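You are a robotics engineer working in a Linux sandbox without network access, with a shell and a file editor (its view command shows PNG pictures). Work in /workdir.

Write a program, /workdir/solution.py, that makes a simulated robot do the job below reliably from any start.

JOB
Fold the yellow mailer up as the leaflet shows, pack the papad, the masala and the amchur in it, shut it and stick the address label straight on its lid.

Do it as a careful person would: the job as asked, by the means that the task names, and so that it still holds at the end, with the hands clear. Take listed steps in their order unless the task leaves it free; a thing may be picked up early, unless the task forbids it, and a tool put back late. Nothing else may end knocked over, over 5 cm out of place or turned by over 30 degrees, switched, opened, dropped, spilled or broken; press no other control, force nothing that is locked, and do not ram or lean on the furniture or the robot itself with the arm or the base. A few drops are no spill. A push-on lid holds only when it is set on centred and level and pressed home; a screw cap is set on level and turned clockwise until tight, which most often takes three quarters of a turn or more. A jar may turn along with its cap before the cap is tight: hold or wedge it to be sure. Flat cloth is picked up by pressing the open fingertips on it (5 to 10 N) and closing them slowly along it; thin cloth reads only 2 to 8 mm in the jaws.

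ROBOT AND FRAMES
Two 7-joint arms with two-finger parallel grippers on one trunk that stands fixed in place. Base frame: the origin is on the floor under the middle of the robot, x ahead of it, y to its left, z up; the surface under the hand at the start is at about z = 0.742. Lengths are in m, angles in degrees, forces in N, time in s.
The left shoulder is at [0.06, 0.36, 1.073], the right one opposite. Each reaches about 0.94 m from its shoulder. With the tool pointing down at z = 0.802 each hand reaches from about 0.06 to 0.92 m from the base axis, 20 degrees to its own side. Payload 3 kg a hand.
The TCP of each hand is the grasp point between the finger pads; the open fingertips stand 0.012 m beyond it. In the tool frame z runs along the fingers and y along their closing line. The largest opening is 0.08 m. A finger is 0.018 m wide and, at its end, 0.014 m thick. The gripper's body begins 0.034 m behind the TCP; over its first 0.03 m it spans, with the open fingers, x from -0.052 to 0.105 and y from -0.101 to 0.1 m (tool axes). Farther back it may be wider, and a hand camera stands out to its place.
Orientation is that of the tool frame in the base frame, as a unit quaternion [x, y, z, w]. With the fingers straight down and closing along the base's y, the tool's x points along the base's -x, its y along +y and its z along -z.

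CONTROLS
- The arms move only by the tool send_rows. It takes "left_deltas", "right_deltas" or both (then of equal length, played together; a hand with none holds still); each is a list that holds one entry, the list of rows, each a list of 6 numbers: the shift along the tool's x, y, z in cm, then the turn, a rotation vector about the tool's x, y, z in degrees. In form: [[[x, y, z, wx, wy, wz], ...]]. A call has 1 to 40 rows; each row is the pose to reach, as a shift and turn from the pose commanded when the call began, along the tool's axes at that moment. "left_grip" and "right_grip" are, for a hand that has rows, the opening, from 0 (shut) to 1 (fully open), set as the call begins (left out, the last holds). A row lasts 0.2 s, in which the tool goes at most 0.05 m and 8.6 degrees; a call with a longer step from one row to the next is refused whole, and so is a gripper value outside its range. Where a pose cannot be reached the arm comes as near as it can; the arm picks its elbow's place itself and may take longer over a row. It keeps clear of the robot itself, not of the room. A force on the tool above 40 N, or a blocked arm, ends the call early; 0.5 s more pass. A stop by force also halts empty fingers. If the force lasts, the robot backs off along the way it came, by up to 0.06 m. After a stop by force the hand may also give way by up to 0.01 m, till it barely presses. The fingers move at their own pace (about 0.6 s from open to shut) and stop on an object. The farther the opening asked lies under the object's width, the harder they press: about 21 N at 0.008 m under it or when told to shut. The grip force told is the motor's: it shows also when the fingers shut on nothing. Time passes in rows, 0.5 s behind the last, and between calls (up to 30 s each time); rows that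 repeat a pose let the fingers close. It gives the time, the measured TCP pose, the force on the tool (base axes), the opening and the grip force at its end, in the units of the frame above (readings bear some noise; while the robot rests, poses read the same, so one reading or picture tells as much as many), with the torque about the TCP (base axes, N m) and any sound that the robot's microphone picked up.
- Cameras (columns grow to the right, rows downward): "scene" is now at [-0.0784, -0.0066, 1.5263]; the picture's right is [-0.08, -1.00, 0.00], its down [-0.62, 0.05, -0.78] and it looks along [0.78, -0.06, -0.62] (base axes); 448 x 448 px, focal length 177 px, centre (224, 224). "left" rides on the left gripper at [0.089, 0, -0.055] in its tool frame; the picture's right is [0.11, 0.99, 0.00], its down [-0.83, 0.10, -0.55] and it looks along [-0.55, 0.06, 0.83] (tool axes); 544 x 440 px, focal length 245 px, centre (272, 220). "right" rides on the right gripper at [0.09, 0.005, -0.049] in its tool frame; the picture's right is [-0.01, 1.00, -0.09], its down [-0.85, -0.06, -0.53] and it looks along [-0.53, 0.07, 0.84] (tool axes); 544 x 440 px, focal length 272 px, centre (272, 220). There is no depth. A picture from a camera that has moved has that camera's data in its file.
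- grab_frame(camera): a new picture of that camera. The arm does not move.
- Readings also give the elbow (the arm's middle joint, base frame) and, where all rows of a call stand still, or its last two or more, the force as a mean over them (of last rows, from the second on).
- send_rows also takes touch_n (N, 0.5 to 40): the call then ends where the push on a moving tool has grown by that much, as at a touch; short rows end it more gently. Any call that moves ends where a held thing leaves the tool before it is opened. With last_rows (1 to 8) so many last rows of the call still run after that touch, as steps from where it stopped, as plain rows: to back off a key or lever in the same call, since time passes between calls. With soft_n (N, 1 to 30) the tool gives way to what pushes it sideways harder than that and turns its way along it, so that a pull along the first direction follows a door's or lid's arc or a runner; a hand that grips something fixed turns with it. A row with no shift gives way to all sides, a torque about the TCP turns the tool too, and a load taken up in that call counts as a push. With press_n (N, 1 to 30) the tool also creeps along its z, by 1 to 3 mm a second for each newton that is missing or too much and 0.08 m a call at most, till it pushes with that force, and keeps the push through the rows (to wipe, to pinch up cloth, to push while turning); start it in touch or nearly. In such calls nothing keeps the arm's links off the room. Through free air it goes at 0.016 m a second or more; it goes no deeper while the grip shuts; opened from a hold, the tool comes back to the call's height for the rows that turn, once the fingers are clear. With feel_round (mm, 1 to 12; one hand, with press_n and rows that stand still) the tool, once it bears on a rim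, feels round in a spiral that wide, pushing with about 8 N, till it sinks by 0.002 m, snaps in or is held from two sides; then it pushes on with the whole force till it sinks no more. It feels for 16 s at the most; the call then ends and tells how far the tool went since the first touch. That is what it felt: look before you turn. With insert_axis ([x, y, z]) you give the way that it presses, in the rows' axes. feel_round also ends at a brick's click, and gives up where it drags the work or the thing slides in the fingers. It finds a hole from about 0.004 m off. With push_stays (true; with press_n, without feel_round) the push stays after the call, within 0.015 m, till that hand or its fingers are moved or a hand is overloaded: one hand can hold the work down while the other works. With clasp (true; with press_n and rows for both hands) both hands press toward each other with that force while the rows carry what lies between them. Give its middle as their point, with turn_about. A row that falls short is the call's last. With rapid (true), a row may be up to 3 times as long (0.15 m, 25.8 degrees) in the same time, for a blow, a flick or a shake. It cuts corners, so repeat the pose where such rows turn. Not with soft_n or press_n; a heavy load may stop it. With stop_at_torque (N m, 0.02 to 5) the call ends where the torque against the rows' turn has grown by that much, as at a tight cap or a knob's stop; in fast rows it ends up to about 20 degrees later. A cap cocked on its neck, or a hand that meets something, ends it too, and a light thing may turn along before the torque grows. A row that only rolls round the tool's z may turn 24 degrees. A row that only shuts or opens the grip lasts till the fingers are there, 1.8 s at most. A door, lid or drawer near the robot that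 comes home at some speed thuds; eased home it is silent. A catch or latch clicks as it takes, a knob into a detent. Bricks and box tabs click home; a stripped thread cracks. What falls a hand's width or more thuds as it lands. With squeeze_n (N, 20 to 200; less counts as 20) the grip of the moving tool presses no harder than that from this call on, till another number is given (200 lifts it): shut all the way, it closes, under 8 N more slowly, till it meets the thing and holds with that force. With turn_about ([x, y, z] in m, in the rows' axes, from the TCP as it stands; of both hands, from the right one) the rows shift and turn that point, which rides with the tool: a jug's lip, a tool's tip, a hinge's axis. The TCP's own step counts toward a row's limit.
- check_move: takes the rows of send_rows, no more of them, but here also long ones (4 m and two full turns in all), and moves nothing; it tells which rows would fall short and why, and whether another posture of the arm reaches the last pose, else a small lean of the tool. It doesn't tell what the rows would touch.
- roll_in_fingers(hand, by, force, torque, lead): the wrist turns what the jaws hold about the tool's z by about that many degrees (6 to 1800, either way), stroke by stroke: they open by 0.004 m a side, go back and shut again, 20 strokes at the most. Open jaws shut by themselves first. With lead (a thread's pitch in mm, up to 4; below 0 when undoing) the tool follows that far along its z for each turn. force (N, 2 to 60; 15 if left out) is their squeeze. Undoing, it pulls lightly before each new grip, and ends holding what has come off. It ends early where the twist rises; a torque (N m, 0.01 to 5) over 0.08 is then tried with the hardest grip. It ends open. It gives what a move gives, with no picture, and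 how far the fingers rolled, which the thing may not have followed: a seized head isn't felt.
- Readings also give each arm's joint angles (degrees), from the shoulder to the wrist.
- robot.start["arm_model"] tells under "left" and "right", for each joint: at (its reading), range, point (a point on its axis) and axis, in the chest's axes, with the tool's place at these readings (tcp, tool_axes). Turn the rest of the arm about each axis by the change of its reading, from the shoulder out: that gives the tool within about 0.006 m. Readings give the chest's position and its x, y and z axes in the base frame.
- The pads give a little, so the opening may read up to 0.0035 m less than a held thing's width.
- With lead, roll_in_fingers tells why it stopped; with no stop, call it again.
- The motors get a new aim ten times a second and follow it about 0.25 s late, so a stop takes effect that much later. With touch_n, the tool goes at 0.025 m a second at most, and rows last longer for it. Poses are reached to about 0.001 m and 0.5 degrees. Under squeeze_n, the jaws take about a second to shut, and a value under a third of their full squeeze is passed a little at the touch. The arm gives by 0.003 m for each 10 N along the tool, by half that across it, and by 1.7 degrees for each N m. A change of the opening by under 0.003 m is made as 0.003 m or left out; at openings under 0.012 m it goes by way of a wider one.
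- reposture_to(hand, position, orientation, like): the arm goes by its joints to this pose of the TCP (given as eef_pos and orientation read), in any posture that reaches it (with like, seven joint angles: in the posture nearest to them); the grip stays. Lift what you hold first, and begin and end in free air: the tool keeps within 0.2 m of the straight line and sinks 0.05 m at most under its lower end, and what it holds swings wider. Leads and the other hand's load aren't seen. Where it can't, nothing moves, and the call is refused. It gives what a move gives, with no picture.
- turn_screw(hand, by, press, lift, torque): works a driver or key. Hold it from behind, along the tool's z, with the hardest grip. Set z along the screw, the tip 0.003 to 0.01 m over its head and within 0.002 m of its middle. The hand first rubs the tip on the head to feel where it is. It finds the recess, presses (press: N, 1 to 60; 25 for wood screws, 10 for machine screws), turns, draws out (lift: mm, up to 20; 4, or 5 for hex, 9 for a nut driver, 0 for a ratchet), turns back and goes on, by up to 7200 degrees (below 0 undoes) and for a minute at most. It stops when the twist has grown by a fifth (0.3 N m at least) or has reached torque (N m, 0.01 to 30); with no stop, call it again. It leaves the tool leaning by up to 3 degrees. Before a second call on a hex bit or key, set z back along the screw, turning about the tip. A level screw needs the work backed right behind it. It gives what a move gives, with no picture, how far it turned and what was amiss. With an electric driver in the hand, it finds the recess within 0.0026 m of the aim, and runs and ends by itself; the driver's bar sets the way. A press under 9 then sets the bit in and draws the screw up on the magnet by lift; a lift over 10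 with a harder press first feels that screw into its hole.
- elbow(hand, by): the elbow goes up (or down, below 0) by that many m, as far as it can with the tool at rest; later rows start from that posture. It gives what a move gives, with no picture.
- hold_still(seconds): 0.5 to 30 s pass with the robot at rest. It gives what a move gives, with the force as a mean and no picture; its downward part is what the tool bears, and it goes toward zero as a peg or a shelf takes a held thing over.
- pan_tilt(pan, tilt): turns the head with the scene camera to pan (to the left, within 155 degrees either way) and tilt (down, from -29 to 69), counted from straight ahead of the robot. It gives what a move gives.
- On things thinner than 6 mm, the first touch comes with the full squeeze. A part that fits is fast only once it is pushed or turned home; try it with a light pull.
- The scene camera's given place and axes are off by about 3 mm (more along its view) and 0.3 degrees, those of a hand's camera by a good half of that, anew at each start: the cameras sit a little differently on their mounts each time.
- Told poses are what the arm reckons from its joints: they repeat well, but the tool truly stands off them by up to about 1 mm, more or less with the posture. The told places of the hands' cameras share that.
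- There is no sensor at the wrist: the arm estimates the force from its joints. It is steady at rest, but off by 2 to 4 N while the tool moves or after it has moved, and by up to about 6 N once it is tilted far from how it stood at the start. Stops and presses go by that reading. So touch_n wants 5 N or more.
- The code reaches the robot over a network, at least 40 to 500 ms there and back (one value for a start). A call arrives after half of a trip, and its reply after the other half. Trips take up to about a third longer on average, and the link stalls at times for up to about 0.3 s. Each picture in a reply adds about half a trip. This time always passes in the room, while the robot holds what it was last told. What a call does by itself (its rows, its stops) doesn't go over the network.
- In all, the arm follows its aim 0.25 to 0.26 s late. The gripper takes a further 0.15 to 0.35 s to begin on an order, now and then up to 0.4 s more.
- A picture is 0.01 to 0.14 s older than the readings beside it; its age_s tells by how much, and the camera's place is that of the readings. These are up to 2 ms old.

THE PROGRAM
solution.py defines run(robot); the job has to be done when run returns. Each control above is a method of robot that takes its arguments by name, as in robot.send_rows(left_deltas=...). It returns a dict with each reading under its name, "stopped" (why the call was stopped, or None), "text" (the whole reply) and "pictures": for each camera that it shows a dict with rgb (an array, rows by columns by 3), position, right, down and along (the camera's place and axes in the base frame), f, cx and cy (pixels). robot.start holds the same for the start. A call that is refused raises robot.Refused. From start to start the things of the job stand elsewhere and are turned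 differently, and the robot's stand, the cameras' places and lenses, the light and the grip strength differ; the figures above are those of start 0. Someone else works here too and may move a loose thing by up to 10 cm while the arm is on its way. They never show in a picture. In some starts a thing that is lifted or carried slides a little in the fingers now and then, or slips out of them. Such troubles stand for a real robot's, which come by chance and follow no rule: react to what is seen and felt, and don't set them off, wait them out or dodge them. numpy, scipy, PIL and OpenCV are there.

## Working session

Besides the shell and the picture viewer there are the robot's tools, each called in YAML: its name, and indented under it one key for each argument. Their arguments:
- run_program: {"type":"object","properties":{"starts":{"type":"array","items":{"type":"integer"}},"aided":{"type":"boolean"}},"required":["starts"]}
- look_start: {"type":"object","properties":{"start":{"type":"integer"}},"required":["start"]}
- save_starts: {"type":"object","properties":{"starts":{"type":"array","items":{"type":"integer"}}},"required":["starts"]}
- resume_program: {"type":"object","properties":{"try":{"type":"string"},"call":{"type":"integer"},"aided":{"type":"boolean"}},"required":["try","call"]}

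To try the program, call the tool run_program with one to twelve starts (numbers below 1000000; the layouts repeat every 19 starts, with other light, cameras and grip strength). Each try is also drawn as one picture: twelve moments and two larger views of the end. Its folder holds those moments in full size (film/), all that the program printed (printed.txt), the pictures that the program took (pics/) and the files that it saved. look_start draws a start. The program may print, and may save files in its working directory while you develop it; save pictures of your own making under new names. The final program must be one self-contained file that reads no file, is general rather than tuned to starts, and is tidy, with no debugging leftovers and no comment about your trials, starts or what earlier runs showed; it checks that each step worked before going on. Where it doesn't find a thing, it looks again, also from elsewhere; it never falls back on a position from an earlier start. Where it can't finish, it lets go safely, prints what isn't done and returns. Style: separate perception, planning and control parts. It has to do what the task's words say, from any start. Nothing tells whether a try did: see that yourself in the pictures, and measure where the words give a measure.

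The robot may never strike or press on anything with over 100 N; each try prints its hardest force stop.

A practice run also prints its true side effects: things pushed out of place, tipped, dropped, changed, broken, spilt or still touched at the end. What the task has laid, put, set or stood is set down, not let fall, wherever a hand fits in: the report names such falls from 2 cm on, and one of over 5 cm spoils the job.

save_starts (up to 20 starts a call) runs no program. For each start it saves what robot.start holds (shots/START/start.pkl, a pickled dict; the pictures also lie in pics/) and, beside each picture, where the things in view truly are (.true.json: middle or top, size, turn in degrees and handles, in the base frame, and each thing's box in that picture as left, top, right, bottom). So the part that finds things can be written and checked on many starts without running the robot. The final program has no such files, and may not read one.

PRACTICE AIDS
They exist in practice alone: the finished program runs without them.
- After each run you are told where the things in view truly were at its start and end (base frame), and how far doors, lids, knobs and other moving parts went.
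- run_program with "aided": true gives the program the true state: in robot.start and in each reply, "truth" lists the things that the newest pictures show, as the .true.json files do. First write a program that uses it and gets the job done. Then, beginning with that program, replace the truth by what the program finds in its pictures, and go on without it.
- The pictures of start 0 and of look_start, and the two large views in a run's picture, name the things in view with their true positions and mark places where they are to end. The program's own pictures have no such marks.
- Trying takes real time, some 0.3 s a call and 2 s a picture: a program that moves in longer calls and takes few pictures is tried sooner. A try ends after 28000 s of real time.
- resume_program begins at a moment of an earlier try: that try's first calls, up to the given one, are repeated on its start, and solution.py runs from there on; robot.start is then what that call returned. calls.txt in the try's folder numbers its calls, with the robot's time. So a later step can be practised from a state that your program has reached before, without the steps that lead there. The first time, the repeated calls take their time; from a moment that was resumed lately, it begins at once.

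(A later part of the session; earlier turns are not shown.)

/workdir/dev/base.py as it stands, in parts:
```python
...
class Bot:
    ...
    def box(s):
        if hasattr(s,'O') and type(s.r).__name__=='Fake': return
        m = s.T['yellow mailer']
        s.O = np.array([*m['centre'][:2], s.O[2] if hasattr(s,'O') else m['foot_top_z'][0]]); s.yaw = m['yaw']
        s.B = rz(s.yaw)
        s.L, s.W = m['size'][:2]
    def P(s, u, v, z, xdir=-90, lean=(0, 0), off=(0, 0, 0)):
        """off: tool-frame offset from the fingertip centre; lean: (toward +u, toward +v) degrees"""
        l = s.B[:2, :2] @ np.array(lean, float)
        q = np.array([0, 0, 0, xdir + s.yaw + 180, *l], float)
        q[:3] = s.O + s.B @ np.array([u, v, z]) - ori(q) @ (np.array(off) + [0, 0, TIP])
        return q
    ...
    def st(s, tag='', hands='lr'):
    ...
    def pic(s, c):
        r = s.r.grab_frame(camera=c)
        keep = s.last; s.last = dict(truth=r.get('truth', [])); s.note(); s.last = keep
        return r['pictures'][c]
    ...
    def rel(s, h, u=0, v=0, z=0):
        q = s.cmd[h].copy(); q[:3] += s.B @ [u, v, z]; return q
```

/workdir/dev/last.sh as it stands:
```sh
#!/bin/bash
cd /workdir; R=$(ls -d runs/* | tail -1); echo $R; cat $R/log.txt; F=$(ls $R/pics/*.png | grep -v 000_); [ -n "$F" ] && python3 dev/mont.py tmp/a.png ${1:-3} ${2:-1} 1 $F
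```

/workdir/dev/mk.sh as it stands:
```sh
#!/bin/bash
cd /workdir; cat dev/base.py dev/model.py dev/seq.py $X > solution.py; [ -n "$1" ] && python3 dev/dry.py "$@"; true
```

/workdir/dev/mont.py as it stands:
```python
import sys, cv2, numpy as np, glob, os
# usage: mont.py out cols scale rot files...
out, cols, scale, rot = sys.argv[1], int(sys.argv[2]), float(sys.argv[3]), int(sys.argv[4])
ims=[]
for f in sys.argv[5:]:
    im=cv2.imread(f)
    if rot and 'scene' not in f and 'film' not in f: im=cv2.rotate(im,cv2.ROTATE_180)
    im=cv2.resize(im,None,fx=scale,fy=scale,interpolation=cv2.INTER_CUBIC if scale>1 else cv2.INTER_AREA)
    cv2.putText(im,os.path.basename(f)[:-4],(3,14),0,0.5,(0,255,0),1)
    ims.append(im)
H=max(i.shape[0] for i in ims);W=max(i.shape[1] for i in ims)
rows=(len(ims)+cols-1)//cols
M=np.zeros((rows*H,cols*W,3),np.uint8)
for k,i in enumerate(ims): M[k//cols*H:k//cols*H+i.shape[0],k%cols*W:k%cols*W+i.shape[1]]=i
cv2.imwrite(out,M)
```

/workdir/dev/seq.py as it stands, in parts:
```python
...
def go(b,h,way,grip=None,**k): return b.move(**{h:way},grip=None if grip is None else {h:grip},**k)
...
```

```bash
cd /workdir && cat > dev/x.py <<'EOF'
def run(robot):
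    b = Bot(robot); b.box(); b.H=0.056; b.O[2]=0.7377; P=b.P; h='left'; s=-1; a0=b.L/2
    b.A=dict(front=88,back=78,lid=4)
    for w,z in ((0.015,0.021),(0.015,0.018),(0,0.018),(0,0.016),(0,0.014),(0,0.012),(0,0.010)):
        go(b,h,b.P(s*(a0-0.0033),-0.022,z),w/0.08,step=0.002,hold=2); b.st(f'w{w} z{z}',h[0])
    b.pic('right')
    go(b,h,b.cmd[h],0.3,hold=2); b.st('open',h[0])
    go(b,h,b.rel(h,z=0.01),hold=2); b.st('up',h[0])
EOF
X=dev/x.py dev/mk.sh
```

```text
(no output)
```

resume_program:
  try: "runs/036_start3"
  call: 102
  aided: true

```text
start 3: the program ran to its end; ended at 308 s after 10 calls; force stops 0; side effects: parcel front is still touched; parcel left inner is still touched; picture: runs/037_start3/film.png
truly, at the start (base frame, m): yellow mailer middle [0.543, 0.049, 0.739], turned -89.0 degrees; papad middle [0.458, 0.416, 0.747], turned 4.0 degrees; yellow mailer inside top [0.547, 0.049, 0.74], turned -89.0 degrees; masala middle [0.639, 0.458, 0.747], turned 0.0 degrees; amchur middle [0.612, 0.359, 0.747], turned 178.0 degrees; address label middle [0.703, -0.347, 0.813], turned -51.0 degrees; yellow mailer right inner wall middle [0.546, -0.129, 0.739], turned to -0.0 degrees (shut 90.0, open 0.0); yellow mailer right wall top middle [0.546, -0.098, 0.739], turned to -0.0 degrees (shut 90.0, open 0.0); yellow mailer right outer wall middle [0.545, -0.067, 0.739], turned to -0.0 degrees (shut 90.0, open 0.0); yellow mailer right back ear middle [0.624, -0.058, 0.739], turned to 0.0 degrees (shut 90.0, open 0.0); yellow mailer right front ear middle [0.466, -0.06, 0.739], turned to -0.0 degrees (shut 90.0, open 0.0); yellow mailer right lid wing middle [0.705, -0.046, 0.739], turned to 0.0 degrees (shut 90.0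, open 0.0); yellow mailer back wall middle [0.624, 0.05, 0.739], turned to -0.0 degrees (shut 90.0, open 0.0); yellow mailer front wall middle [0.463, 0.048, 0.739], turned to 0.0 degrees (shut 90.0, open 0.0); yellow mailer lid middle [0.703, 0.052, 0.739], turned to -0.0 degrees (shut 90.0, open 0.0); label feeder middle [0.738, -0.319, 0.775], turned -51.0 degrees
truly, at the end (base frame, m): yellow mailer middle [0.548, 0.004, 0.739], turned -86.0 degrees; papad middle [0.458, 0.416, 0.747], turned 4.0 degrees; yellow mailer inside top [0.553, 0.004, 0.741], turned -86.0 degrees; masala middle [0.639, 0.458, 0.747], turned 0.0 degrees; amchur middle [0.612, 0.359, 0.747], turned 178.0 degrees; yellow mailer left front ear middle [0.512, 0.087, 0.766], turned to 89.7 degrees (shut 90.0, open 0.0); yellow mailer left outer wall middle [0.543, 0.092, 0.767], turned to 90.2 degrees (shut 90.0, open 0.0); yellow mailer left inner wall middle [0.543, 0.082, 0.772], turned to 119.5 degrees (shut 90.0, open 0.0); yellow mailer right front ear middle [0.523, -0.087, 0.766], turned to 79.4 degrees (shut 90.0, open 0.0); yellow mailer left wall top middle [0.543, 0.089, 0.797], turned to 49.7 degrees (shut 90.0, open 0.0); yellow mailer left back ear middle [0.578, 0.091, 0.769], turned to 89.7 degrees (shut 90.0, open 0.0); yellow mailer right outer wall middle [0.556, -0.112, 0.739], turned to 0.2 degrees (shut 90.0, open 0.0); yellow mailer right back ear middle [0.59, -0.084, 0.769], turned to 77.0 degrees (shut 90.0, open 0.0); yellow mailer right wall top middle [0.558, -0.143, 0.739], turned to -0.1 degrees (shut 90.0, open 0.0); yellow mailer front wall middle [0.494, 0.0, 0.766], turned to 87.3 degrees (shut 90.0, open 0.0); yellow mailer right inner wall middle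 [0.56, -0.174, 0.739], turned to 0.1 degrees (shut 90.0, open 0.0)
truly, parts that move: yellow mailer right inner wall turns from 90 (shut) to 0 (open) degrees: -0 at the start, -0 to 0.6 on the way, 0.1 at the end; yellow mailer right wall top turns from 90 (shut) to 0 (open) degrees: -0 at the start, -0.2 to 0.2 on the way, -0.1 at the end; yellow mailer right outer wall turns from 90 (shut) to 0 (open) degrees: -0 at the start, -1.1 to 0.2 on the way, 0.2 at the end; yellow mailer right back ear turns from 90 (shut) to 0 (open) degrees: 0 at the start, -6.7 to 132.9 on the way, 77 at the end; yellow mailer right front ear turns from 90 (shut) to 0 (open) degrees: -0 at the start, -8.5 to 137.1 on the way, 79.4 at the end; yellow mailer right lid wing turns from 90 (shut) to 0 (open) degrees: 0 at the start, 0 to 0 on the way, 0 at the end; yellow mailer back wall turns from 90 (shut) to 0 (open) degrees: -0 at the start, -0 to 81.6 on the way, 76.3 at the end; yellow mailer front wall turns from 90 (shut) to 0 (open) degrees: 0 at the start, 0 to 138.8 on the way, 87.3 at the end
```

```bash
cd /workdir && sed -i 's/cat $R\/log.txt;/sed "s\/ [a-z]*?\/\/g" $R\/log.txt;/' dev/last.sh && dev/last.sh 2 1 2>/dev/null
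```

```text
runs/037_start3
[1] w0.015 z0.021 l:-81.6,-22.3,23.0 F10.0,-2.2,6.0 w16 M-1,0,1 y0 t0 | f=88 lbe=90 lfe=90 li=123 lo=90 lt=44 rbe=77 rfe=79
[2] w0.015 z0.018 l:-81.9,-22.2,22.6 F7.6,-4.5,12.4 w16 M-1,0,1 y0 t0 | f=87 lbe=90 lfe=90 li=122 lo=90 lt=45 rbe=77 rfe=79
[3] w0 z0.018 l:-85.4,-22.1,20.6 F0.1,-3.4,12.1 w9 M-1,0,1 y0 t0 | f=87 lbe=90 lfe=90 li=124 lo=90 lt=55 rbe=77 rfe=79
[4] w0 z0.016 l:-85.5,-22.0,20.4 F0.5,-3.9,13.0 w9 M-1,0,1 y0 t0 | f=87 lbe=90 lfe=90 li=123 lo=90 lt=56 rbe=77 rfe=79
[5] w0 z0.014 l:-85.6,-21.9,20.3 F-0.8,-6.9,18.9 w9 M-1,0,1 y0 t0 | f=87 lbe=90 lfe=90 li=122 lo=90 lt=57 rbe=77 rfe=79
[6] w0 z0.012 l:-85.6,-21.8,20.2 F-2.1,-8.5,23.9 w9 M-1,0,1 y0 t0 | f=87 lbe=90 lfe=90 li=122 lo=90 lt=57 rbe=77 rfe=79
[7] w0 z0.01 l:-85.5,-21.8,20.1 F-4.2,-9.8,31.1 w9 M-1,0,1 y0 t0 | f=87 lbe=90 lfe=90 li=122 lo=90 lt=58 rbe=77 rfe=79
[9] open l:-85.1,-21.2,20.8 F2.2,0.8,2.0 w24 M-1,0,1 y0 t0 | f=87 lbe=90 lfe=90 li=118 lo=90 lt=49 rbe=77 rfe=79
[10] up l:-85.5,-21.7,18.7 F1.8,0.9,1.0 w24 M-1,0,1 y0 t0 | f=87 lbe=90 lfe=90 li=120 lo=90 lt=50 rbe=77 rfe=79
```

```bash
cd /workdir && cat > dev/x.py <<'EOF'
def run(robot):
    b = Bot(robot); b.box(); b.H=0.056; b.O[2]=0.7377; P=b.P; h='left'; s=-1; a0=b.L/2
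    b.A=dict(front=88,back=78,lid=4)
    for w,z in ((0.022,0.018),(0.022,0.014),(0.022,0.011),(0.017,0.010),(0.0125,0.010),(0.0125,0.007),(0,0.007)):
        go(b,h,b.P(s*(a0+0.002-max(w,0.0106)/2),-0.022,z),w/0.08,step=0.002,hold=3); b.st(f'w{w} z{z}',h[0])
    b.pic('right')
    go(b,h,b.cmd[h],0.3,hold=2); b.st('open',h[0])
    go(b,h,b.rel(h,z=0.02),hold=2); b.st('up',h[0])
EOF
X=dev/x.py dev/mk.sh
```

```text
(no output)
```

resume_program:
  try: "runs/036_start3"
  call: 102
  aided: true

```text
start 3: the program ran to its end; ended at 312 s after 10 calls; force stops 0; side effects: parcel front is still touched; parcel left inner is still touched; picture: runs/038_start3/film.png
truly, at the start (base frame, m): yellow mailer middle [0.543, 0.049, 0.739], turned -89.0 degrees; papad middle [0.458, 0.416, 0.747], turned 4.0 degrees; yellow mailer inside top [0.547, 0.049, 0.74], turned -89.0 degrees; masala middle [0.639, 0.458, 0.747], turned 0.0 degrees; amchur middle [0.612, 0.359, 0.747], turned 178.0 degrees; address label middle [0.703, -0.347, 0.813], turned -51.0 degrees; yellow mailer right inner wall middle [0.546, -0.129, 0.739], turned to -0.0 degrees (shut 90.0, open 0.0); yellow mailer right wall top middle [0.546, -0.098, 0.739], turned to -0.0 degrees (shut 90.0, open 0.0); yellow mailer right outer wall middle [0.545, -0.067, 0.739], turned to -0.0 degrees (shut 90.0, open 0.0); yellow mailer right back ear middle [0.624, -0.058, 0.739], turned to 0.0 degrees (shut 90.0, open 0.0); yellow mailer right front ear middle [0.466, -0.06, 0.739], turned to -0.0 degrees (shut 90.0, open 0.0); yellow mailer right lid wing middle [0.705, -0.046, 0.739], turned to 0.0 degrees (shut 90.0, open 0.0); yellow mailer back wall middle [0.624, 0.05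, 0.739], turned to -0.0 degrees (shut 90.0, open 0.0); yellow mailer front wall middle [0.463, 0.048, 0.739], turned to 0.0 degrees (shut 90.0, open 0.0); yellow mailer lid middle [0.703, 0.052, 0.739], turned to -0.0 degrees (shut 90.0, open 0.0); label feeder middle [0.738, -0.319, 0.775], turned -51.0 degrees
truly, at the end (base frame, m): yellow mailer middle [0.547, 0.007, 0.739], turned -85.0 degrees; papad middle [0.458, 0.416, 0.747], turned 4.0 degrees; yellow mailer inside top [0.552, 0.007, 0.741], turned -85.0 degrees; masala middle [0.639, 0.458, 0.747], turned 0.0 degrees; amchur middle [0.612, 0.359, 0.747], turned 178.0 degrees; yellow mailer left front ear middle [0.507, 0.089, 0.768], turned to 89.4 degrees (shut 90.0, open 0.0); yellow mailer left inner wall middle [0.541, 0.081, 0.774], turned to 116.3 degrees (shut 90.0, open 0.0); yellow mailer left outer wall middle [0.54, 0.095, 0.767], turned to 89.7 degrees (shut 90.0, open 0.0); yellow mailer left wall top middle [0.54, 0.092, 0.797], turned to 44.9 degrees (shut 90.0, open 0.0); yellow mailer right front ear middle [0.522, -0.085, 0.767], turned to 79.4 degrees (shut 90.0, open 0.0); yellow mailer right outer wall middle [0.558, -0.109, 0.739], turned to 0.3 degrees (shut 90.0, open 0.0); yellow mailer right back ear middle [0.591, -0.08, 0.769], turned to 77.0 degrees (shut 90.0, open 0.0); yellow mailer right wall top middle [0.56, -0.14, 0.739], turned to -0.1 degrees (shut 90.0, open 0.0); yellow mailer front wall middle [0.492, 0.002, 0.766], turned to 84.3 degrees (shut 90.0, open 0.0); yellow mailer right inner wall middle [0.563, -0.171, 0.739], turned to 0.1 degrees (shut 90.0, open 0.0); yellow mailer right lid wing middle [0.625, -0.084, 0.845], turned to 0.0 degrees (shut 90.0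, open 0.0)
truly, parts that move: yellow mailer right inner wall turns from 90 (shut) to 0 (open) degrees: -0 at the start, -0 to 0.1 on the way, 0.1 at the end; yellow mailer right wall top turns from 90 (shut) to 0 (open) degrees: -0 at the start, -0.1 to -0 on the way, -0.1 at the end; yellow mailer right outer wall turns from 90 (shut) to 0 (open) degrees: -0 at the start, -0 to 0.3 on the way, 0.3 at the end; yellow mailer right back ear turns from 90 (shut) to 0 (open) degrees: 0 at the start, 0 to 77 on the way, 77 at the end; yellow mailer right front ear turns from 90 (shut) to 0 (open) degrees: -0 at the start, -0 to 79.4 on the way, 79.4 at the end; yellow mailer right lid wing turns from 90 (shut) to 0 (open) degrees: 0 at the start, 0 to 0 on the way, 0 at the end; yellow mailer back wall turns from 90 (shut) to 0 (open) degrees: -0 at the start, -0 to 76.8 on the way, 76.8 at the end; yellow mailer front wall turns from 90 (shut) to 0 (open) degrees: 0 at the start, 0 to 88.1 on the way, 84.3 at the end
```

```bash
cd /workdir && dev/last.sh 2 1 2>/dev/null
```

```text
runs/038_start3
STOP in row 8 (left hand): the held thing left the tool; the commanded pose is now the measured one
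[1] w0.022 z0.018 l:-78.3,-21.9,22.0 F-0.8,-0.9,2.1 w24 M-1,0,1 y0 t0 | b=75 f=86 lfe=90 li=121 lo=90 lt=36 rbe=77 rfe=79
[2] w0.022 z0.014 l:-78.7,-21.0,18.8 F0.4,-1.6,10.3 w23 M-1,0,1 y0 t0 | b=76 f=86 lfe=90 li=121 lo=90 lt=38 rbe=77 rfe=79
[3] w0.022 z0.011 l:-78.4,-20.8,16.8 F0.1,-0.4,12.8 w24 M-1,0,1 y0 t0 | b=76 f=86 lfe=90 li=121 lo=90 lt=39 rbe=77 rfe=79
[4] w0.017 z0.01 l:-80.2,-20.8,16.5 F-0.5,-2.0,14.6 w19 M-1,0,1 y0 t0 | b=77 f=85 lfe=90 li=123 lo=90 lt=42 rbe=77 rfe=79
[5] w0.0125 z0.01 l:-82.1,-20.7,16.2 F1.3,-1.0,12.7 w15 M-1,0,1 y0 t0 | f=85 lfe=90 li=124 lo=90 lt=46 rbe=77 rfe=79
[6] w0.0125 z0.007 l:-82.7,-20.7,16.0 F-3.0,-4.2,22.8 w14 M-1,0,1 y0 t0 | f=85 lfe=90 li=123 lo=90 lt=48 rbe=77 rfe=79
[7] w0 z0.007 l:-84.9,-20.4,15.5 F-5.1,-4.8,19.3 w9 M-1,0,1 y0 t0 | f=85 lfe=90 li=124 lo=91 lt=54 rbe=77 rfe=79
[9] open l:-84.7,-20.5,15.9 F2.6,0.0,0.9 w24 M-1,0,1 y0 t0 | f=85 lfe=90 li=119 lo=90 lt=50 rbe=77 rfe=79
[10] up l:-84.7,-21.1,26.4 F2.8,-0.4,-1.8 w24 M-4,-1,1 y1 t0 | f=84 lfe=89 li=116 lo=90 lt=45 rbe=77 rfe=79
```

```bash
cd /workdir && ls -la . dev && cat dev/base.py && cat dev/model.py
```

```text
.:
total 52
drwxr-xr-x  8 agent agent  4096 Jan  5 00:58 .
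drwxr-xr-x 22 root  root   4096 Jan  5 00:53 ..
drwxr-xr-x  2 agent agent  4096 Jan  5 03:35 dev
drwxr-xr-x  2 agent agent  4096 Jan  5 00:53 pics
drwxr-xr-x 44 agent agent  4096 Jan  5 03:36 runs
drwxr-xr-x 21 agent agent  4096 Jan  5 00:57 shots
-rw-r--r--  1 agent agent 18721 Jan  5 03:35 solution.py
drwxr-xr-x  3 agent agent  4096 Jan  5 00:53 start0
drwxr-xr-x  3 agent agent  4096 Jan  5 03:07 tmp

dev:
total 96
drwxr-xr-x 2 agent agent 4096 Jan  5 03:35 .
drwxr-xr-x 8 agent agent 4096 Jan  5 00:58 ..
-rw-r--r-- 1 agent agent 6610 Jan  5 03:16 base.py
-rw-r--r-- 1 agent agent 1419 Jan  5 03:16 clear.py
-rw-r--r-- 1 agent agent 3750 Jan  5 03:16 dry.py
-rw-r--r-- 1 agent agent 1930 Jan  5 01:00 e1.py
-rw-r--r-- 1 agent agent 1892 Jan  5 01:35 e2.py
-rw-r--r-- 1 agent agent  891 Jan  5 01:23 e3.py
-rw-r--r-- 1 agent agent 1139 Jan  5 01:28 fitc.py
-rw-r--r-- 1 agent agent 1082 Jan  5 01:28 fitc2.py
-rw-r--r-- 1 agent agent 2958 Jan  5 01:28 kin.py
-rwxr-xr-x 1 agent agent  199 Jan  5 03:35 last.sh
-rwxr-xr-x 1 agent agent  128 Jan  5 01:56 mk.sh
-rw-r--r-- 1 agent agent 2653 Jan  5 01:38 model.py
-rw-r--r-- 1 agent agent  749 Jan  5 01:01 mont.py
-rw-r--r-- 1 agent agent  376 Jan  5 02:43 raw.py
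-rw-r--r-- 1 agent agent 8973 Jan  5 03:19 seq.py
-rw-r--r-- 1 agent agent 2351 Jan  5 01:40 seq1.py
-rw-r--r-- 1 agent agent 8031 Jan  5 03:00 seq2.py
-rw-r--r-- 1 agent agent  485 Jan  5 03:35 x.py
import math, json, time
import numpy as np
import cv2
from scipy.spatial.transform import Rotation as Rot

def unit(v):
    v = np.asarray(v, float)
    return v / np.linalg.norm(v)
def rz(d): return Rot.from_rotvec([0, 0, math.radians(d)]).as_matrix()
def cs(d): return math.cos(math.radians(d)), math.sin(math.radians(d))
DOWN = np.diag([-1., 1., -1.])
TIP = 0.0127
HANDS = ('left', 'right')
SIDE = {'left': 1, 'right': -1}

def ori(q):
    """q: x, y, z, yaw, lean_x, lean_y"""
    return Rot.from_rotvec(np.radians([-q[5], q[4], 0])).as_matrix() @ rz(q[3]) @ DOWN

def to_q(p, R, near):
    up = -R[:, 2]
    h = math.hypot(up[0], up[1]); a = math.degrees(math.atan2(h, up[2]))
    l = up[:2] / max(h, 1e-9) * a
    M = Rot.from_rotvec(np.radians([-l[1], l[0], 0])).as_matrix().T @ R @ DOWN
    y = math.degrees(math.atan2(M[1, 0], M[0, 0]))
    return np.array([*p, y + 360 * round((near - y) / 360), *l])

def log(*a):
    with open('log.txt', 'a') as f: print(*a, file=f)

def eased(far, ang, step, turn):
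    n = 1
    while True:
        i = np.arange(n)
        size = np.minimum(0.006 + 0.011 * np.minimum(i + 0.6, n - 1 - i), min(step, turn * max(far, 1e-6) / max(ang, 1e-6)))
        if n == 1: size = np.minimum(0.012, [min(step, turn * max(far, 1e-6) / max(ang, 1e-6))])
        if size.sum() >= max(far, 1e-6) * (1 - 1e-6): return np.cumsum(size) / size.sum()
        n += 1

class Bot:
    def __init__(s, robot):
        s.r = robot; s.last = robot.start
        if 'left_eef_pos' not in s.last: s.last = robot.hold_still(seconds=0.5)
        s.cmd = {h: s.meas(h) for h in HANDS}
        s.T = {}; s.n = -1; s.A = {}; s.note()
        if type(robot).__name__=='Fake': robot.bot = s; robot.env = globals()
    def meas(s, h):
        p = np.array(s.last[h + '_eef_pos']); R = Rot.from_quat(s.last[h + '_orientation']).as_matrix()
        az = math.degrees(math.atan2(p[1] - 0.36 * SIDE[h], p[0] - 0.06))
        return to_q(p, R, az + SIDE[h] * s.last[h + '_joint angles'][6])
    def force(s, h): return np.array(s.last[h + '_force'])
    def note(s):
        s.n += 1; s.fresh = set()
        with open('raw.jsonl', 'a') as f: f.write(json.dumps({k: v for k, v in s.last.items() if k not in ('pictures', 'text')}) + '\n')
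        for t in s.last.get('truth', []):
            k = t['name'].replace('yellow mailer ', ''); s.T[k] = t; s.fresh.add(k)
        for k, v in s.last.items():
            if not (k.startswith(('left_', 'right_', 'chest', 'head', 'stop', 'hardest')) or 'joints allow' in k or k in ('text', 'time', 'truth', 'pictures', 'arm_model')): log('  ##', k.replace('out of reach, approached as far as the arm can',''), v)
    def box(s):
        if hasattr(s,'O') and type(s.r).__name__=='Fake': return
        m = s.T['yellow mailer']
        s.O = np.array([*m['centre'][:2], s.O[2] if hasattr(s,'O') else m['foot_top_z'][0]]); s.yaw = m['yaw']
        s.B = rz(s.yaw)
        s.L, s.W = m['size'][:2]
    def P(s, u, v, z, xdir=-90, lean=(0, 0), off=(0, 0, 0)):
        """off: tool-frame offset from the fingertip centre; lean: (toward +u, toward +v) degrees"""
        l = s.B[:2, :2] @ np.array(lean, float)
        q = np.array([0, 0, 0, xdir + s.yaw + 180, *l], float)
        q[:3] = s.O + s.B @ np.array([u, v, z]) - ori(q) @ (np.array(off) + [0, 0, TIP])
        return q
    def G(s, p, z, x, near=-90, off=(0, 0, 0)):
        z = unit(z); x = unit(np.array(x, float) - z * (z @ x)); R = s.B @ np.column_stack([x, np.cross(z, x), z])
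        return to_q(s.O + s.B @ np.array(p) - R @ (np.array(off) + [0, 0, TIP]), R, near + s.yaw + 180)
    def st(s, tag='', hands='lr'):
        o = f'[{s.n}] {tag}'
        for h in HANDS:
            if h[0] in hands:
                q = s.meas(h)
                o += f' {h[0]}:' + ','.join(f'{x*1000:.1f}' for x in s.B.T @ (q[:3] + ori(q)[:, 2] * TIP - s.O)) + ' F' + ','.join(f'{x:.1f}' for x in s.B.T @ s.force(h)) + f" w{s.last[h+'_gripper_width']*1000:.0f}"
        m = s.T['yellow mailer']
        o += ' M' + ('' if 'yellow mailer' in s.fresh else '~') + ','.join(f'{x*1000:.0f}' for x in s.B.T @ (np.array(m['centre']) - s.O)) + f" y{m['yaw']-s.yaw:.0f} t{m.get('tilt')} |"
        for k, t in sorted(s.T.items()):
            if 'now' in t and abs(t['now']) > 1.5:
                o += ' ' + ''.join(w[0] for w in k.replace(' wall','').split()) + (f"={t['now']:.0f}" if k in s.fresh else '?')
        log(o)
    def pic(s, c):
        r = s.r.grab_frame(camera=c)
        keep = s.last; s.last = dict(truth=r.get('truth', [])); s.note(); s.last = keep
        return r['pictures'][c]
    def rows(s, h, poses):
        q0 = s.cmd[h]; R0 = ori(q0)
        return [[*map(float, R0.T @ (q[:3] - q0[:3]) * 100), *map(float, np.degrees(Rot.from_matrix(R0.T @ ori(q)).as_rotvec()))] for q in poses]
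    def move(s, left=None, right=None, step=0.04, turn=8.0, grip=None, hold=0, **kw):
        ways = {h: np.atleast_2d(w) for h, w in (('left', left), ('right', right)) if w is not None}
        n = max(len(w) for w in ways.values())
        dense = {h: [] for h in ways}
        prev = {h: s.cmd[h] for h in ways}
        for i in range(n):
            tgt = {h: w[min(i, len(w) - 1)] for h, w in ways.items()}
            far = max(np.linalg.norm((tgt[h] - prev[h])[:3]) for h in ways)
            ang = max(abs((tgt[h] - prev[h])[3]) + np.linalg.norm((tgt[h] - prev[h])[4:]) for h in ways)
            for h in ways: dense[h] += [prev[h] + (tgt[h] - prev[h]) * t for t in eased(far, ang, step, turn)]
            prev = tgt
        for h in ways: dense[h] += [dense[h][-1]] * hold
        N = len(next(iter(dense.values())))
        i = 0
        while i < N:
            j = min(N, i + 40)
            for h in ways:
                for m in range(i, j):
                    if np.abs(dense[h][m] - s.cmd[h])[3:].sum() > 150: j = m; break
            a = dict(kw)
            for h in ways:
                a[h + '_deltas'] = [s.rows(h, dense[h][i:j])]
                if grip and h in grip: a[h + '_grip'] = float(grip[h])
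            s.last = s.r.send_rows(**a)
            for h in ways: s.cmd[h] = dense[h][j - 1]
            s.note()
            if s.last['stopped']:
                log('STOP', s.last['stopped'][8:150])
                for h in HANDS: s.cmd[h] = s.meas(h)
                break
            short = [h for h in ways if any(k.startswith(h + ' hand out of reach') for k in s.last)]
            for h in short: s.cmd[h] = s.meas(h)
            if short: break
            i = j
        return s.last
    def rel(s, h, u=0, v=0, z=0):
        q = s.cmd[h].copy(); q[:3] += s.B @ [u, v, z]; return q
CARD = 0.003
TOP = 0.0066

def flat_panels(L, W, H):
    """name -> (parent, point on the hinge, outward direction, outline), all in the flat blank's (u, v)."""
    a, b = L / 2, W / 2
    lid, wing, flap, ear = W - 0.0033, H - 0.009, H - 0.0055, 0.45 * W
    e, w, f = a - 0.0033, a - 0.011, a - 0.0145
    v1, v2 = b + H, b + H + lid
    rect = lambda u, lo, hi: [(-u, lo), (u, lo), (u, hi), (-u, hi)]
    corner = [(f - 0.025 + 0.025 * c, v2 + flap - 0.025 + 0.025 * s) for c, s in map(cs, (0, 22.5, 45, 67.5, 90))]
    P = {'floor': (None, (0, 0), (1, 0), rect(a, -b, b)),
         'front': ('floor', (0, -b), (0, -1), rect(e, -v1 + 0.0015, -b)),
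         'back': ('floor', (0, b), (0, 1), rect(e, b, v1)),
         'lid': ('back', (0, v1), (0, 1), rect(w, v1, v2)),
         'flap': ('lid', (0, v2), (0, 1), [(-f, v2), (f, v2)] + corner + [(-u, v) for u, v in corner[::-1]])}
    for s, n in ((1, '+'), (-1, '-')):
        m = lambda pts, t=1: [(s * u, t * v) for u, v in pts][::s * t]
        u1, u2, u3 = a + H, a + H + TOP, a + 2 * H + TOP - 0.002
        P['outer' + n] = ('floor', (s * a, 0), (s, 0), m([(a, -b - 0.0015), (u1, -b - 0.0015), (u1, b + 0.0015), (a, b + 0.0015)]))
        P['top' + n] = ('outer' + n, (s * u1, 0), (s, 0), m([(u1, 0.003 - b), (u2, 0.003 - b), (u2, b - 0.003), (u1, b - 0.003)]))
        P['inner' + n] = ('top' + n, (s * u2, 0), (s, 0), m([(u2, 0.003 - b), (u3, 0.006 - b), (u3, b - 0.006), (u2, b - 0.003)]))
        shape = [(e, b + 0.002), (e + ear - 0.004, b + 0.0025), (e + ear, b + 0.0065), (e + ear, b + 0.69 * H), (e + 0.47 * ear, v1 - 0.004), (e, v1 - 0.003)]
        P['front ear' + n] = ('front', (s * e, 0), (s, 0), m(shape, -1))
        P['back ear' + n] = ('back', (s * e, 0), (s, 0), m(shape))
        curve = [(0, 0.003), (0.2, 0.005), (0.45, 0.012), (0.7, 0.023), (0.88, 0.034), (1, 0.045)]
        P['wing' + n] = ('lid', (s * w, 0), (s, 0), m([(w + k * wing, v1 + d) for k, d in curve] + [(w + wing, v2 - 0.0075 - wing / 3), (w, v2 - 0.0075)]))
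    return P

def folded_panels(L, W, H, angles):
    """name -> (outline in the box's frame, normal of the inner face), with the hinges at these angles."""
    out, place = {}, {None: (np.eye(3), np.zeros(3))}
    for name, (parent, at, away, outline) in flat_panels(L, W, H).items():
        R, t = place[parent]
        at = np.array([*at, CARD / 2])
        turn = Rot.from_rotvec(math.radians(angles.get(name, 0)) * np.array([away[1], -away[0], 0.])).as_matrix()
        R, t = R @ turn, t + R @ (at - turn @ at)
        place[name] = R, t
        out[name] = (np.c_[outline, np.full(len(outline), CARD / 2)] @ R.T + t, R[:, 2])
    return out
```

```bash
cd /workdir && cat dev/seq.py && cat dev/x.py && cat dev/mk.sh dev/last.sh
```

```text
def chk(b,tag,items):
    if type(b.r).__name__=='Fake':
        import clear,types; clear.report(types.SimpleNamespace(**globals()),b,tag,items)
def sync(b,*hs):
    for h in hs: b.cmd[h]=b.meas(h)
def park(h): return np.array([0.58,0.28*SIDE[h],0.98,0,0,0.])
def wait(b,t):
    b.last=b.r.hold_still(seconds=t); b.note(); b.st(f'wait{t}','')
def go(b,h,way,grip=None,**k): return b.move(**{h:way},grip=None if grip is None else {h:grip},**k)
def up(q,z):
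    q=q.copy(); q[2]+=z; return q
def hold(b,h,q,grip,F=18,over=0.08):
    """q: touching pose"""
    go(b,h,[up(q,over),up(q,0.004)],grip)
    go(b,h,up(q,-F/3000),step=0.0015); b.st('hold',h[0])
def unhold(b,h,z=0.09): go(b,h,up(b.cmd[h],z))
def drag(b,x,y,yaw,rho=0.09,d=None):
    if d is None: d=-90-(b.yaw+yaw)/2
    c,sn=cs(d)
    Q=lambda z: {h:b.P(-SIDE[h]*rho*c,-SIDE[h]*rho*sn,z,d-90-90*SIDE[h],(-SIDE[h]*10*c,-SIDE[h]*10*sn)) for h in HANDS}
    b.move(**Q(0.09),grip={h:0.1 for h in HANDS}); b.move(**Q(0.008)); b.move(**Q(0.0015),step=0.0015)
    O=b.O.copy(); y0=b.yaw; way=[]
    for t in np.linspace(0,1,9)[1:]:
        b.O[:2]=O[:2]+t*(np.array([x,y])-O[:2]); b.yaw=y0+t*(yaw-y0); b.B=rz(b.yaw); way.append(Q(0.0015))
    b.move(**{h:[w[h] for w in way] for h in HANDS},step=0.012,turn=6); b.st('dragged')
    b.move(**Q(0.09)); b.box()
def dwell(b,t=11):
    b.last=b.r.hold_still(seconds=t); b.note()
def feel_edge(b,h,pose):
    way=unit(pose(0.01)[:3]-pose(0)[:3]); last=-0.007
    for d in (0.0025,0.005,0.0075):
        go(b,h,[pose(x) for x in np.arange(d,last+1e-4,-0.0025)[::-1]]); last=d
        at=(b.meas(h)-pose(0))[:3]@way; b.st(f'edge {at*1000:.1f}',h[0])
        if d-at>0.0015: break
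    return 0 if type(b.r).__name__=='Fake' else at-0.0003
def pry(b,h,hinge,out,R,xdir,sgn,bite,top=35):
    """hinge: (u,v) under the contact; out: unit (u,v) from hinge to the edge; sgn: which finger"""
    hinge,out=np.array(hinge),np.array(out,float); off=(0,sgn*0.054,0)
    def arc(a,r=R,z=0):
        c,s=cs(a); return b.P(*(hinge+out*(r*c+0.0015*s)),0.0015+r*s-0.0015*c+z,xdir,-out,off)
    go(b,h,[arc(0,R+0.007,z) for z in (0.04,0.004,0.001,-0.002)],1); b.st('touch',h[0])
    z=b.meas(h)[2]-arc(0)[2]+0.0002
    R-=feel_edge(b,h,lambda d: arc(0,R-d,z))
    k=0.055/R
    go(b,h,[arc(a,R-bite,z) for a in (2*k,6*k,*np.arange(12*k,top,7*k),top)]); b.st('pried')
    go(b,h,[arc(a,R-bite*(a/top),z) for a in (top-8,top-16,top-24)]+[arc(top-24,R+0.02,z)]); b.st('off','')
def swing(b,hinge,out,R,xdir,sgn,a,lean=(0,0),h0=0.012,w=0.08):
    hinge,out=np.array(hinge),np.array(out,float); c,s=cs(a)
    tilt=-(np.array(lean)@out)
    r,hh=(R,min(h0,max(0,R*s-0.001))) if a<=90+tilt else (R-h0,0)
    return b.P(*(hinge+out*(r*c+0.0015*s-0.0025*max(c,0))),0.0015+r*s-0.0015*c,xdir,np.array(lean)-out,(0,sgn*(w/2+0.014),-hh))
def front(b):
    P=b.P; R=b.H-0.0015; hv=-b.W/2
    hold(b,'left',P(-0.035,0.015,0.0045,-90,(0,15)),1); go(b,'left',b.rel('left',v=-0.003))
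    go(b,'right',P(0.1,-0.22,0.1,0))
    pry(b,'right',(0.035,hv),(0,-1),R,0,-1,0.0038)
    go(b,'left',up(b.cmd['left'],0.015)); b.box()
    hold(b,'left',P(-0.075,0.015,0.0045,-90,(0,15)),1,over=0.01); go(b,'left',b.rel('left',v=-0.003))
    S=lambda a: swing(b,(0.06,hv),(0,-1),R,0,-1,a,(np.clip((a-10)/4,0,15),0))
    q=S(5); q[:3]+=b.B@[0,-0.008,0]
    go(b,'right',q,step=0.01)
    go(b,'right',[S(a) for a in range(5,146,5)]); dwell(b); b.st('front')
    go(b,'right',[S(a) for a in range(140,49,-10)]); b.st('rel','')
    go(b,'right',b.rel('right',u=0.15,v=-0.02,z=0.08)); b.box()
def back(b):
    P=b.P; w=b.L/2-0.011; d=b.W-0.0033-0.0075-0.02/3; R=b.H+d; hinge=(-w-0.02,b.W/2)
    go(b,'left',[up(b.cmd['left'],0.07),P(-0.2,0.15,0.1,-161)])
    hold(b,'right',P(0.05,-0.012,0.003,-90,(0,3)),1)
    pry(b,'left',hinge,(0,1),R,-161,-1,0.003,top=38)
    def S(a,l=None):
        c,s=cs(a); h=np.interp(a,(50,80),(0.005,0.014)); r=R
        if a>90: h,r=0,R-0.014
        if l is None: l=np.clip((a-10)*0.6,0,15)
        return P(hinge[0],hinge[1]+r*c+0.0015*s-0.002*max(c,0),max(0.001,0.0015+r*s-0.0015*c-h),-161-min(19,a/4),(-np.clip(a-8,0,25),l-1),(0,-0.054,0))
    q=S(2); q[:3]+=b.B@[0,0.008,0]
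    go(b,'left',[q]+[S(a) for a in range(2,87,4)]); b.st('back')
    go(b,'left',[S(a) for a in range(82,17,-8)]); b.st('rel','')
    go(b,'right',[up(b.cmd['right'],0.02),P(0.19,-0.005,0.03),P(0.19,0,0.08)]); b.box()
    hold(b,'right',P(b.L/2+0.085,0,0.004,0,(10,0)),0.85,16)
    go(b,'left',[S(a) for a in range(22,151,4)]); dwell(b); b.st('over')
    go(b,'left',[S(a) for a in range(146,57,-8)]); b.st('rel','')
    go(b,'left',b.rel('left',u=-0.08,v=0.01)); b.st('','')
    unhold(b,'right')
def ears(b,h):
    s=-SIDE[h]; ear=0.45*b.W; sg='-+'[s>0]
    for t,wall in ((-1,'front'),(1,'back')):
        e=b.L/2-0.0033
        def E(a,bite=None):
            c,sn=cs(np.interp(a,(0,15),(82.5,87))); along=np.array([0,t*c,sn]); inward=np.array([0,-t*sn,c]); side=np.array([s,0,0.])
            c,sn=cs(a); d=side*c+inward*sn; n=-side*sn+inward*c; ov=0.011
            if bite is None: bite=np.interp(a,(12,30,60,120),(0.0023,0.0016,0.001,0))
            p=np.array([s*(e-bite),t*b.W/2,0.0015])-n*0.0015+along*(0.69*b.H-0.016)+(d*ear-inward*ov if a<90 else d*(ear-ov))
            return b.P(*p,-90,(0,0 if t<0 else np.interp(a,(10,60),(-30,-20))),(-t*0.009,s*0.054,-0.002))
        q=E(0,-0.03)
        go(b,h,[up(E(0,-0.055),0.03),E(0,-0.007)],1)
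        e-=feel_edge(b,h,lambda d: E(0,d))
        b.A[wall+' ear'+sg]=None
        chk(b,'ear',[(E(a),0.08,{**b.A,wall+' ear'+sg:a}) for a in range(0,141,7)])
        for p in ((4,10,17,25),(34,43,52,61),(70,80,90,100,110,120,130,138)):
            go(b,h,[E(a) for a in p]); b.st(f'ear{p[-1]:.0f}',h[0])
        dwell(b,5); b.st('held',h[0])
        go(b,h,[E(a) for a in range(126,65,-12)]); b.st('rel','')
        b.A[wall+' ear'+sg]=80
        go(b,h,b.rel(h,u=s*0.07,z=0.01))
def hold_floor(b,h):
    hold(b,h,b.P(-SIDE[h]*(b.L/2+0.036),-0.008,0.003,-90),1,25,0.07)
def hold_panel(b,h):
    hold(b,h,b.P(-SIDE[h]*(b.L/2+0.086),0,0.003,-90-SIDE[h]*70),0.8,25,0.07)
def hold_wall(b,h):
    s=-SIDE[h]; Q=lambda v,z: b.P(s*(b.L/2-0.028),-b.W/2+v,b.H+z,-90+s*30,(s*16,-10),(0,s*0.04,0))
    go(b,h,[Q(-0.005,0.03),Q(-0.005,0.005)],1)
    go(b,h,Q(-0.005,-0.002),step=0.0015); b.st('on wall',h[0])
    go(b,h,[Q(0.003,-0.002),Q(0.003,-0.006)],step=0.002); b.st('on wall',h[0])
def side(b,h):
    s=-SIDE[h]; a0=b.L/2; V=-0.015; H=b.H; R=H-0.002; n='-+'[s>0]; w=0.044
    def S(lo,be,hh=0,d=0,l=-1,dz=0,V=-0.022):
        ch=lo+be; c,sn=cs(ch); y=w/2+0.014
        p=np.array([a0,0.0015])+H*np.array(cs(lo))+TOP*np.array(cs(lo+be*0.5))+0.0015*np.array([sn,-c])
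        if ch<=90-l: r,k=R,hh
        elif ch<=180-l: r,k=R-hh,0
        else: r,k,y=R-hh-0.014,0,w/2
        p+=r*np.array([c,sn])
        return b.P(s*(p[0]-d),V,p[1]+dz,-90,(s*l,0),(0,s*y,-k))
    def line(*pts):
        out=[]
        for p,q in zip(pts,pts[1:]):
            out+=list(np.linspace(p,q,max(1,int(math.ceil((abs(q[0]-p[0])*1.5+abs(q[1]-p[1]))/9)))+1)[1:])
        chk(b,'side',[(S(*x),w,{'front':90,'back':83,'lid':4,'front ear'+n:90,'back ear'+n:90,'outer'+n:x[0],'top'+n:x[1]/2,'inner'+n:x[1]/2}) for x in out])
        return out
    go(b,h,[S(0,0,0,-0.007,dz=z) for z in (0.04,0.004,0.001,-0.002)],w/0.08); b.st('touch',h[0])
    dz=b.meas(h)[2]-S(0,0)[2]+0.0002
    a0-=feel_edge(b,h,lambda d: S(0,0,0,d,dz=dz))
    k=0.013
    go(b,h,[S(*x,dz=dz) for x in line((0,0,0,0.003),(0,2,0,0.003),(0,6,0,0.003),(0,25,0.001,0.003),(0,50,0.003,0.002),(0,72,k,0))]); b.st('p72')
    go(b,h,[S(*x) for x in line((0,72,k,0,-1),(12,62,k,0,10),(45,62,k,0,10))]); b.st('lo45',h[0])
    go(b,h,[S(*x) for x in line((45,62,k,0,10),(90,62,k,0,10))]); b.st('lo90',h[0])
    go(b,h,[S(*x) for x in line((90,62,k,0,10),(90,90,0.011,0,0))]); b.st('be90',h[0])
    go(b,h,[S(*x) for x in line((90,90,0.011,0,0),(90,115,0.007,0,0))]); b.st('be115',h[0])
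    go(b,h,[S(*x) for x in line((90,115,0.007,0,0),(90,140,-0.002,0,0))]); b.st('be140',h[0]); b.pic(h)
    for w,z in ((0.028,0.032),(0.016,0.033),(0,0.033)):
        go(b,h,b.P(s*(a0+0.0025-max(w,0.0116)/2),-0.022,H-z),w/0.08,step=0.002,hold=2); b.st(f'w{w}',h[0])
    b.pic(h)
    go(b,h,b.cmd[h],0.4); b.st('open',h[0])
def run(robot):
    b = Bot(robot); b.box(); b.H=0.056; b.O[2]=0.7377; P=b.P
    b.move(left=park('left'),right=park('right'))
    drag(b,0.51,0.03,-50); go(b,'right',park('right'))
    b.A['front']=None; front(b); b.A.update(front=82,back=None); back(b); b.A.update(back=82,lid=4)
    go(b,'left',b.P(-0.2,0,0.1))
    drag(b,0.55,0.0,-92,0.175,0)
    go(b,'left',P(-0.2,-0.01,0.08)); go(b,'right',P(0.24,-0.03,0.08))
    hold_floor(b,'left'); b.box()
    ears(b,'right'); hold_panel(b,'right'); unhold(b,'left',0.07); go(b,'left',P(-0.24,-0.01,0.08)); b.box()
    ears(b,'left'); sides(b)
def sides(b):
    unhold(b,'right',0.1); b.box(); hold_wall(b,'right'); b.box(); b.A.update({'outer-':None,'front':90})
    side(b,'left')
def run(robot):
    b = Bot(robot); b.box(); b.H=0.056; b.O[2]=0.7377; P=b.P; h='left'; s=-1; a0=b.L/2
    b.A=dict(front=88,back=78,lid=4)
    for w,z in ((0.022,0.018),(0.022,0.014),(0.022,0.011),(0.017,0.010),(0.0125,0.010),(0.0125,0.007),(0,0.007)):
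        go(b,h,b.P(s*(a0+0.002-max(w,0.0106)/2),-0.022,z),w/0.08,step=0.002,hold=3); b.st(f'w{w} z{z}',h[0])
    b.pic('right')
    go(b,h,b.cmd[h],0.3,hold=2); b.st('open',h[0])
    go(b,h,b.rel(h,z=0.02),hold=2); b.st('up',h[0])
#!/bin/bash
cd /workdir; cat dev/base.py dev/model.py dev/seq.py $X > solution.py; [ -n "$1" ] && python3 dev/dry.py "$@"; true
#!/bin/bash
cd /workdir; R=$(ls -d runs/* | tail -1); echo $R; sed "s/ [a-z]*?//g" $R/log.txt; F=$(ls $R/pics/*.png | grep -v 000_); [ -n "$F" ] && python3 dev/mont.py tmp/a.png ${1:-3} ${2:-1} 1 $F
```

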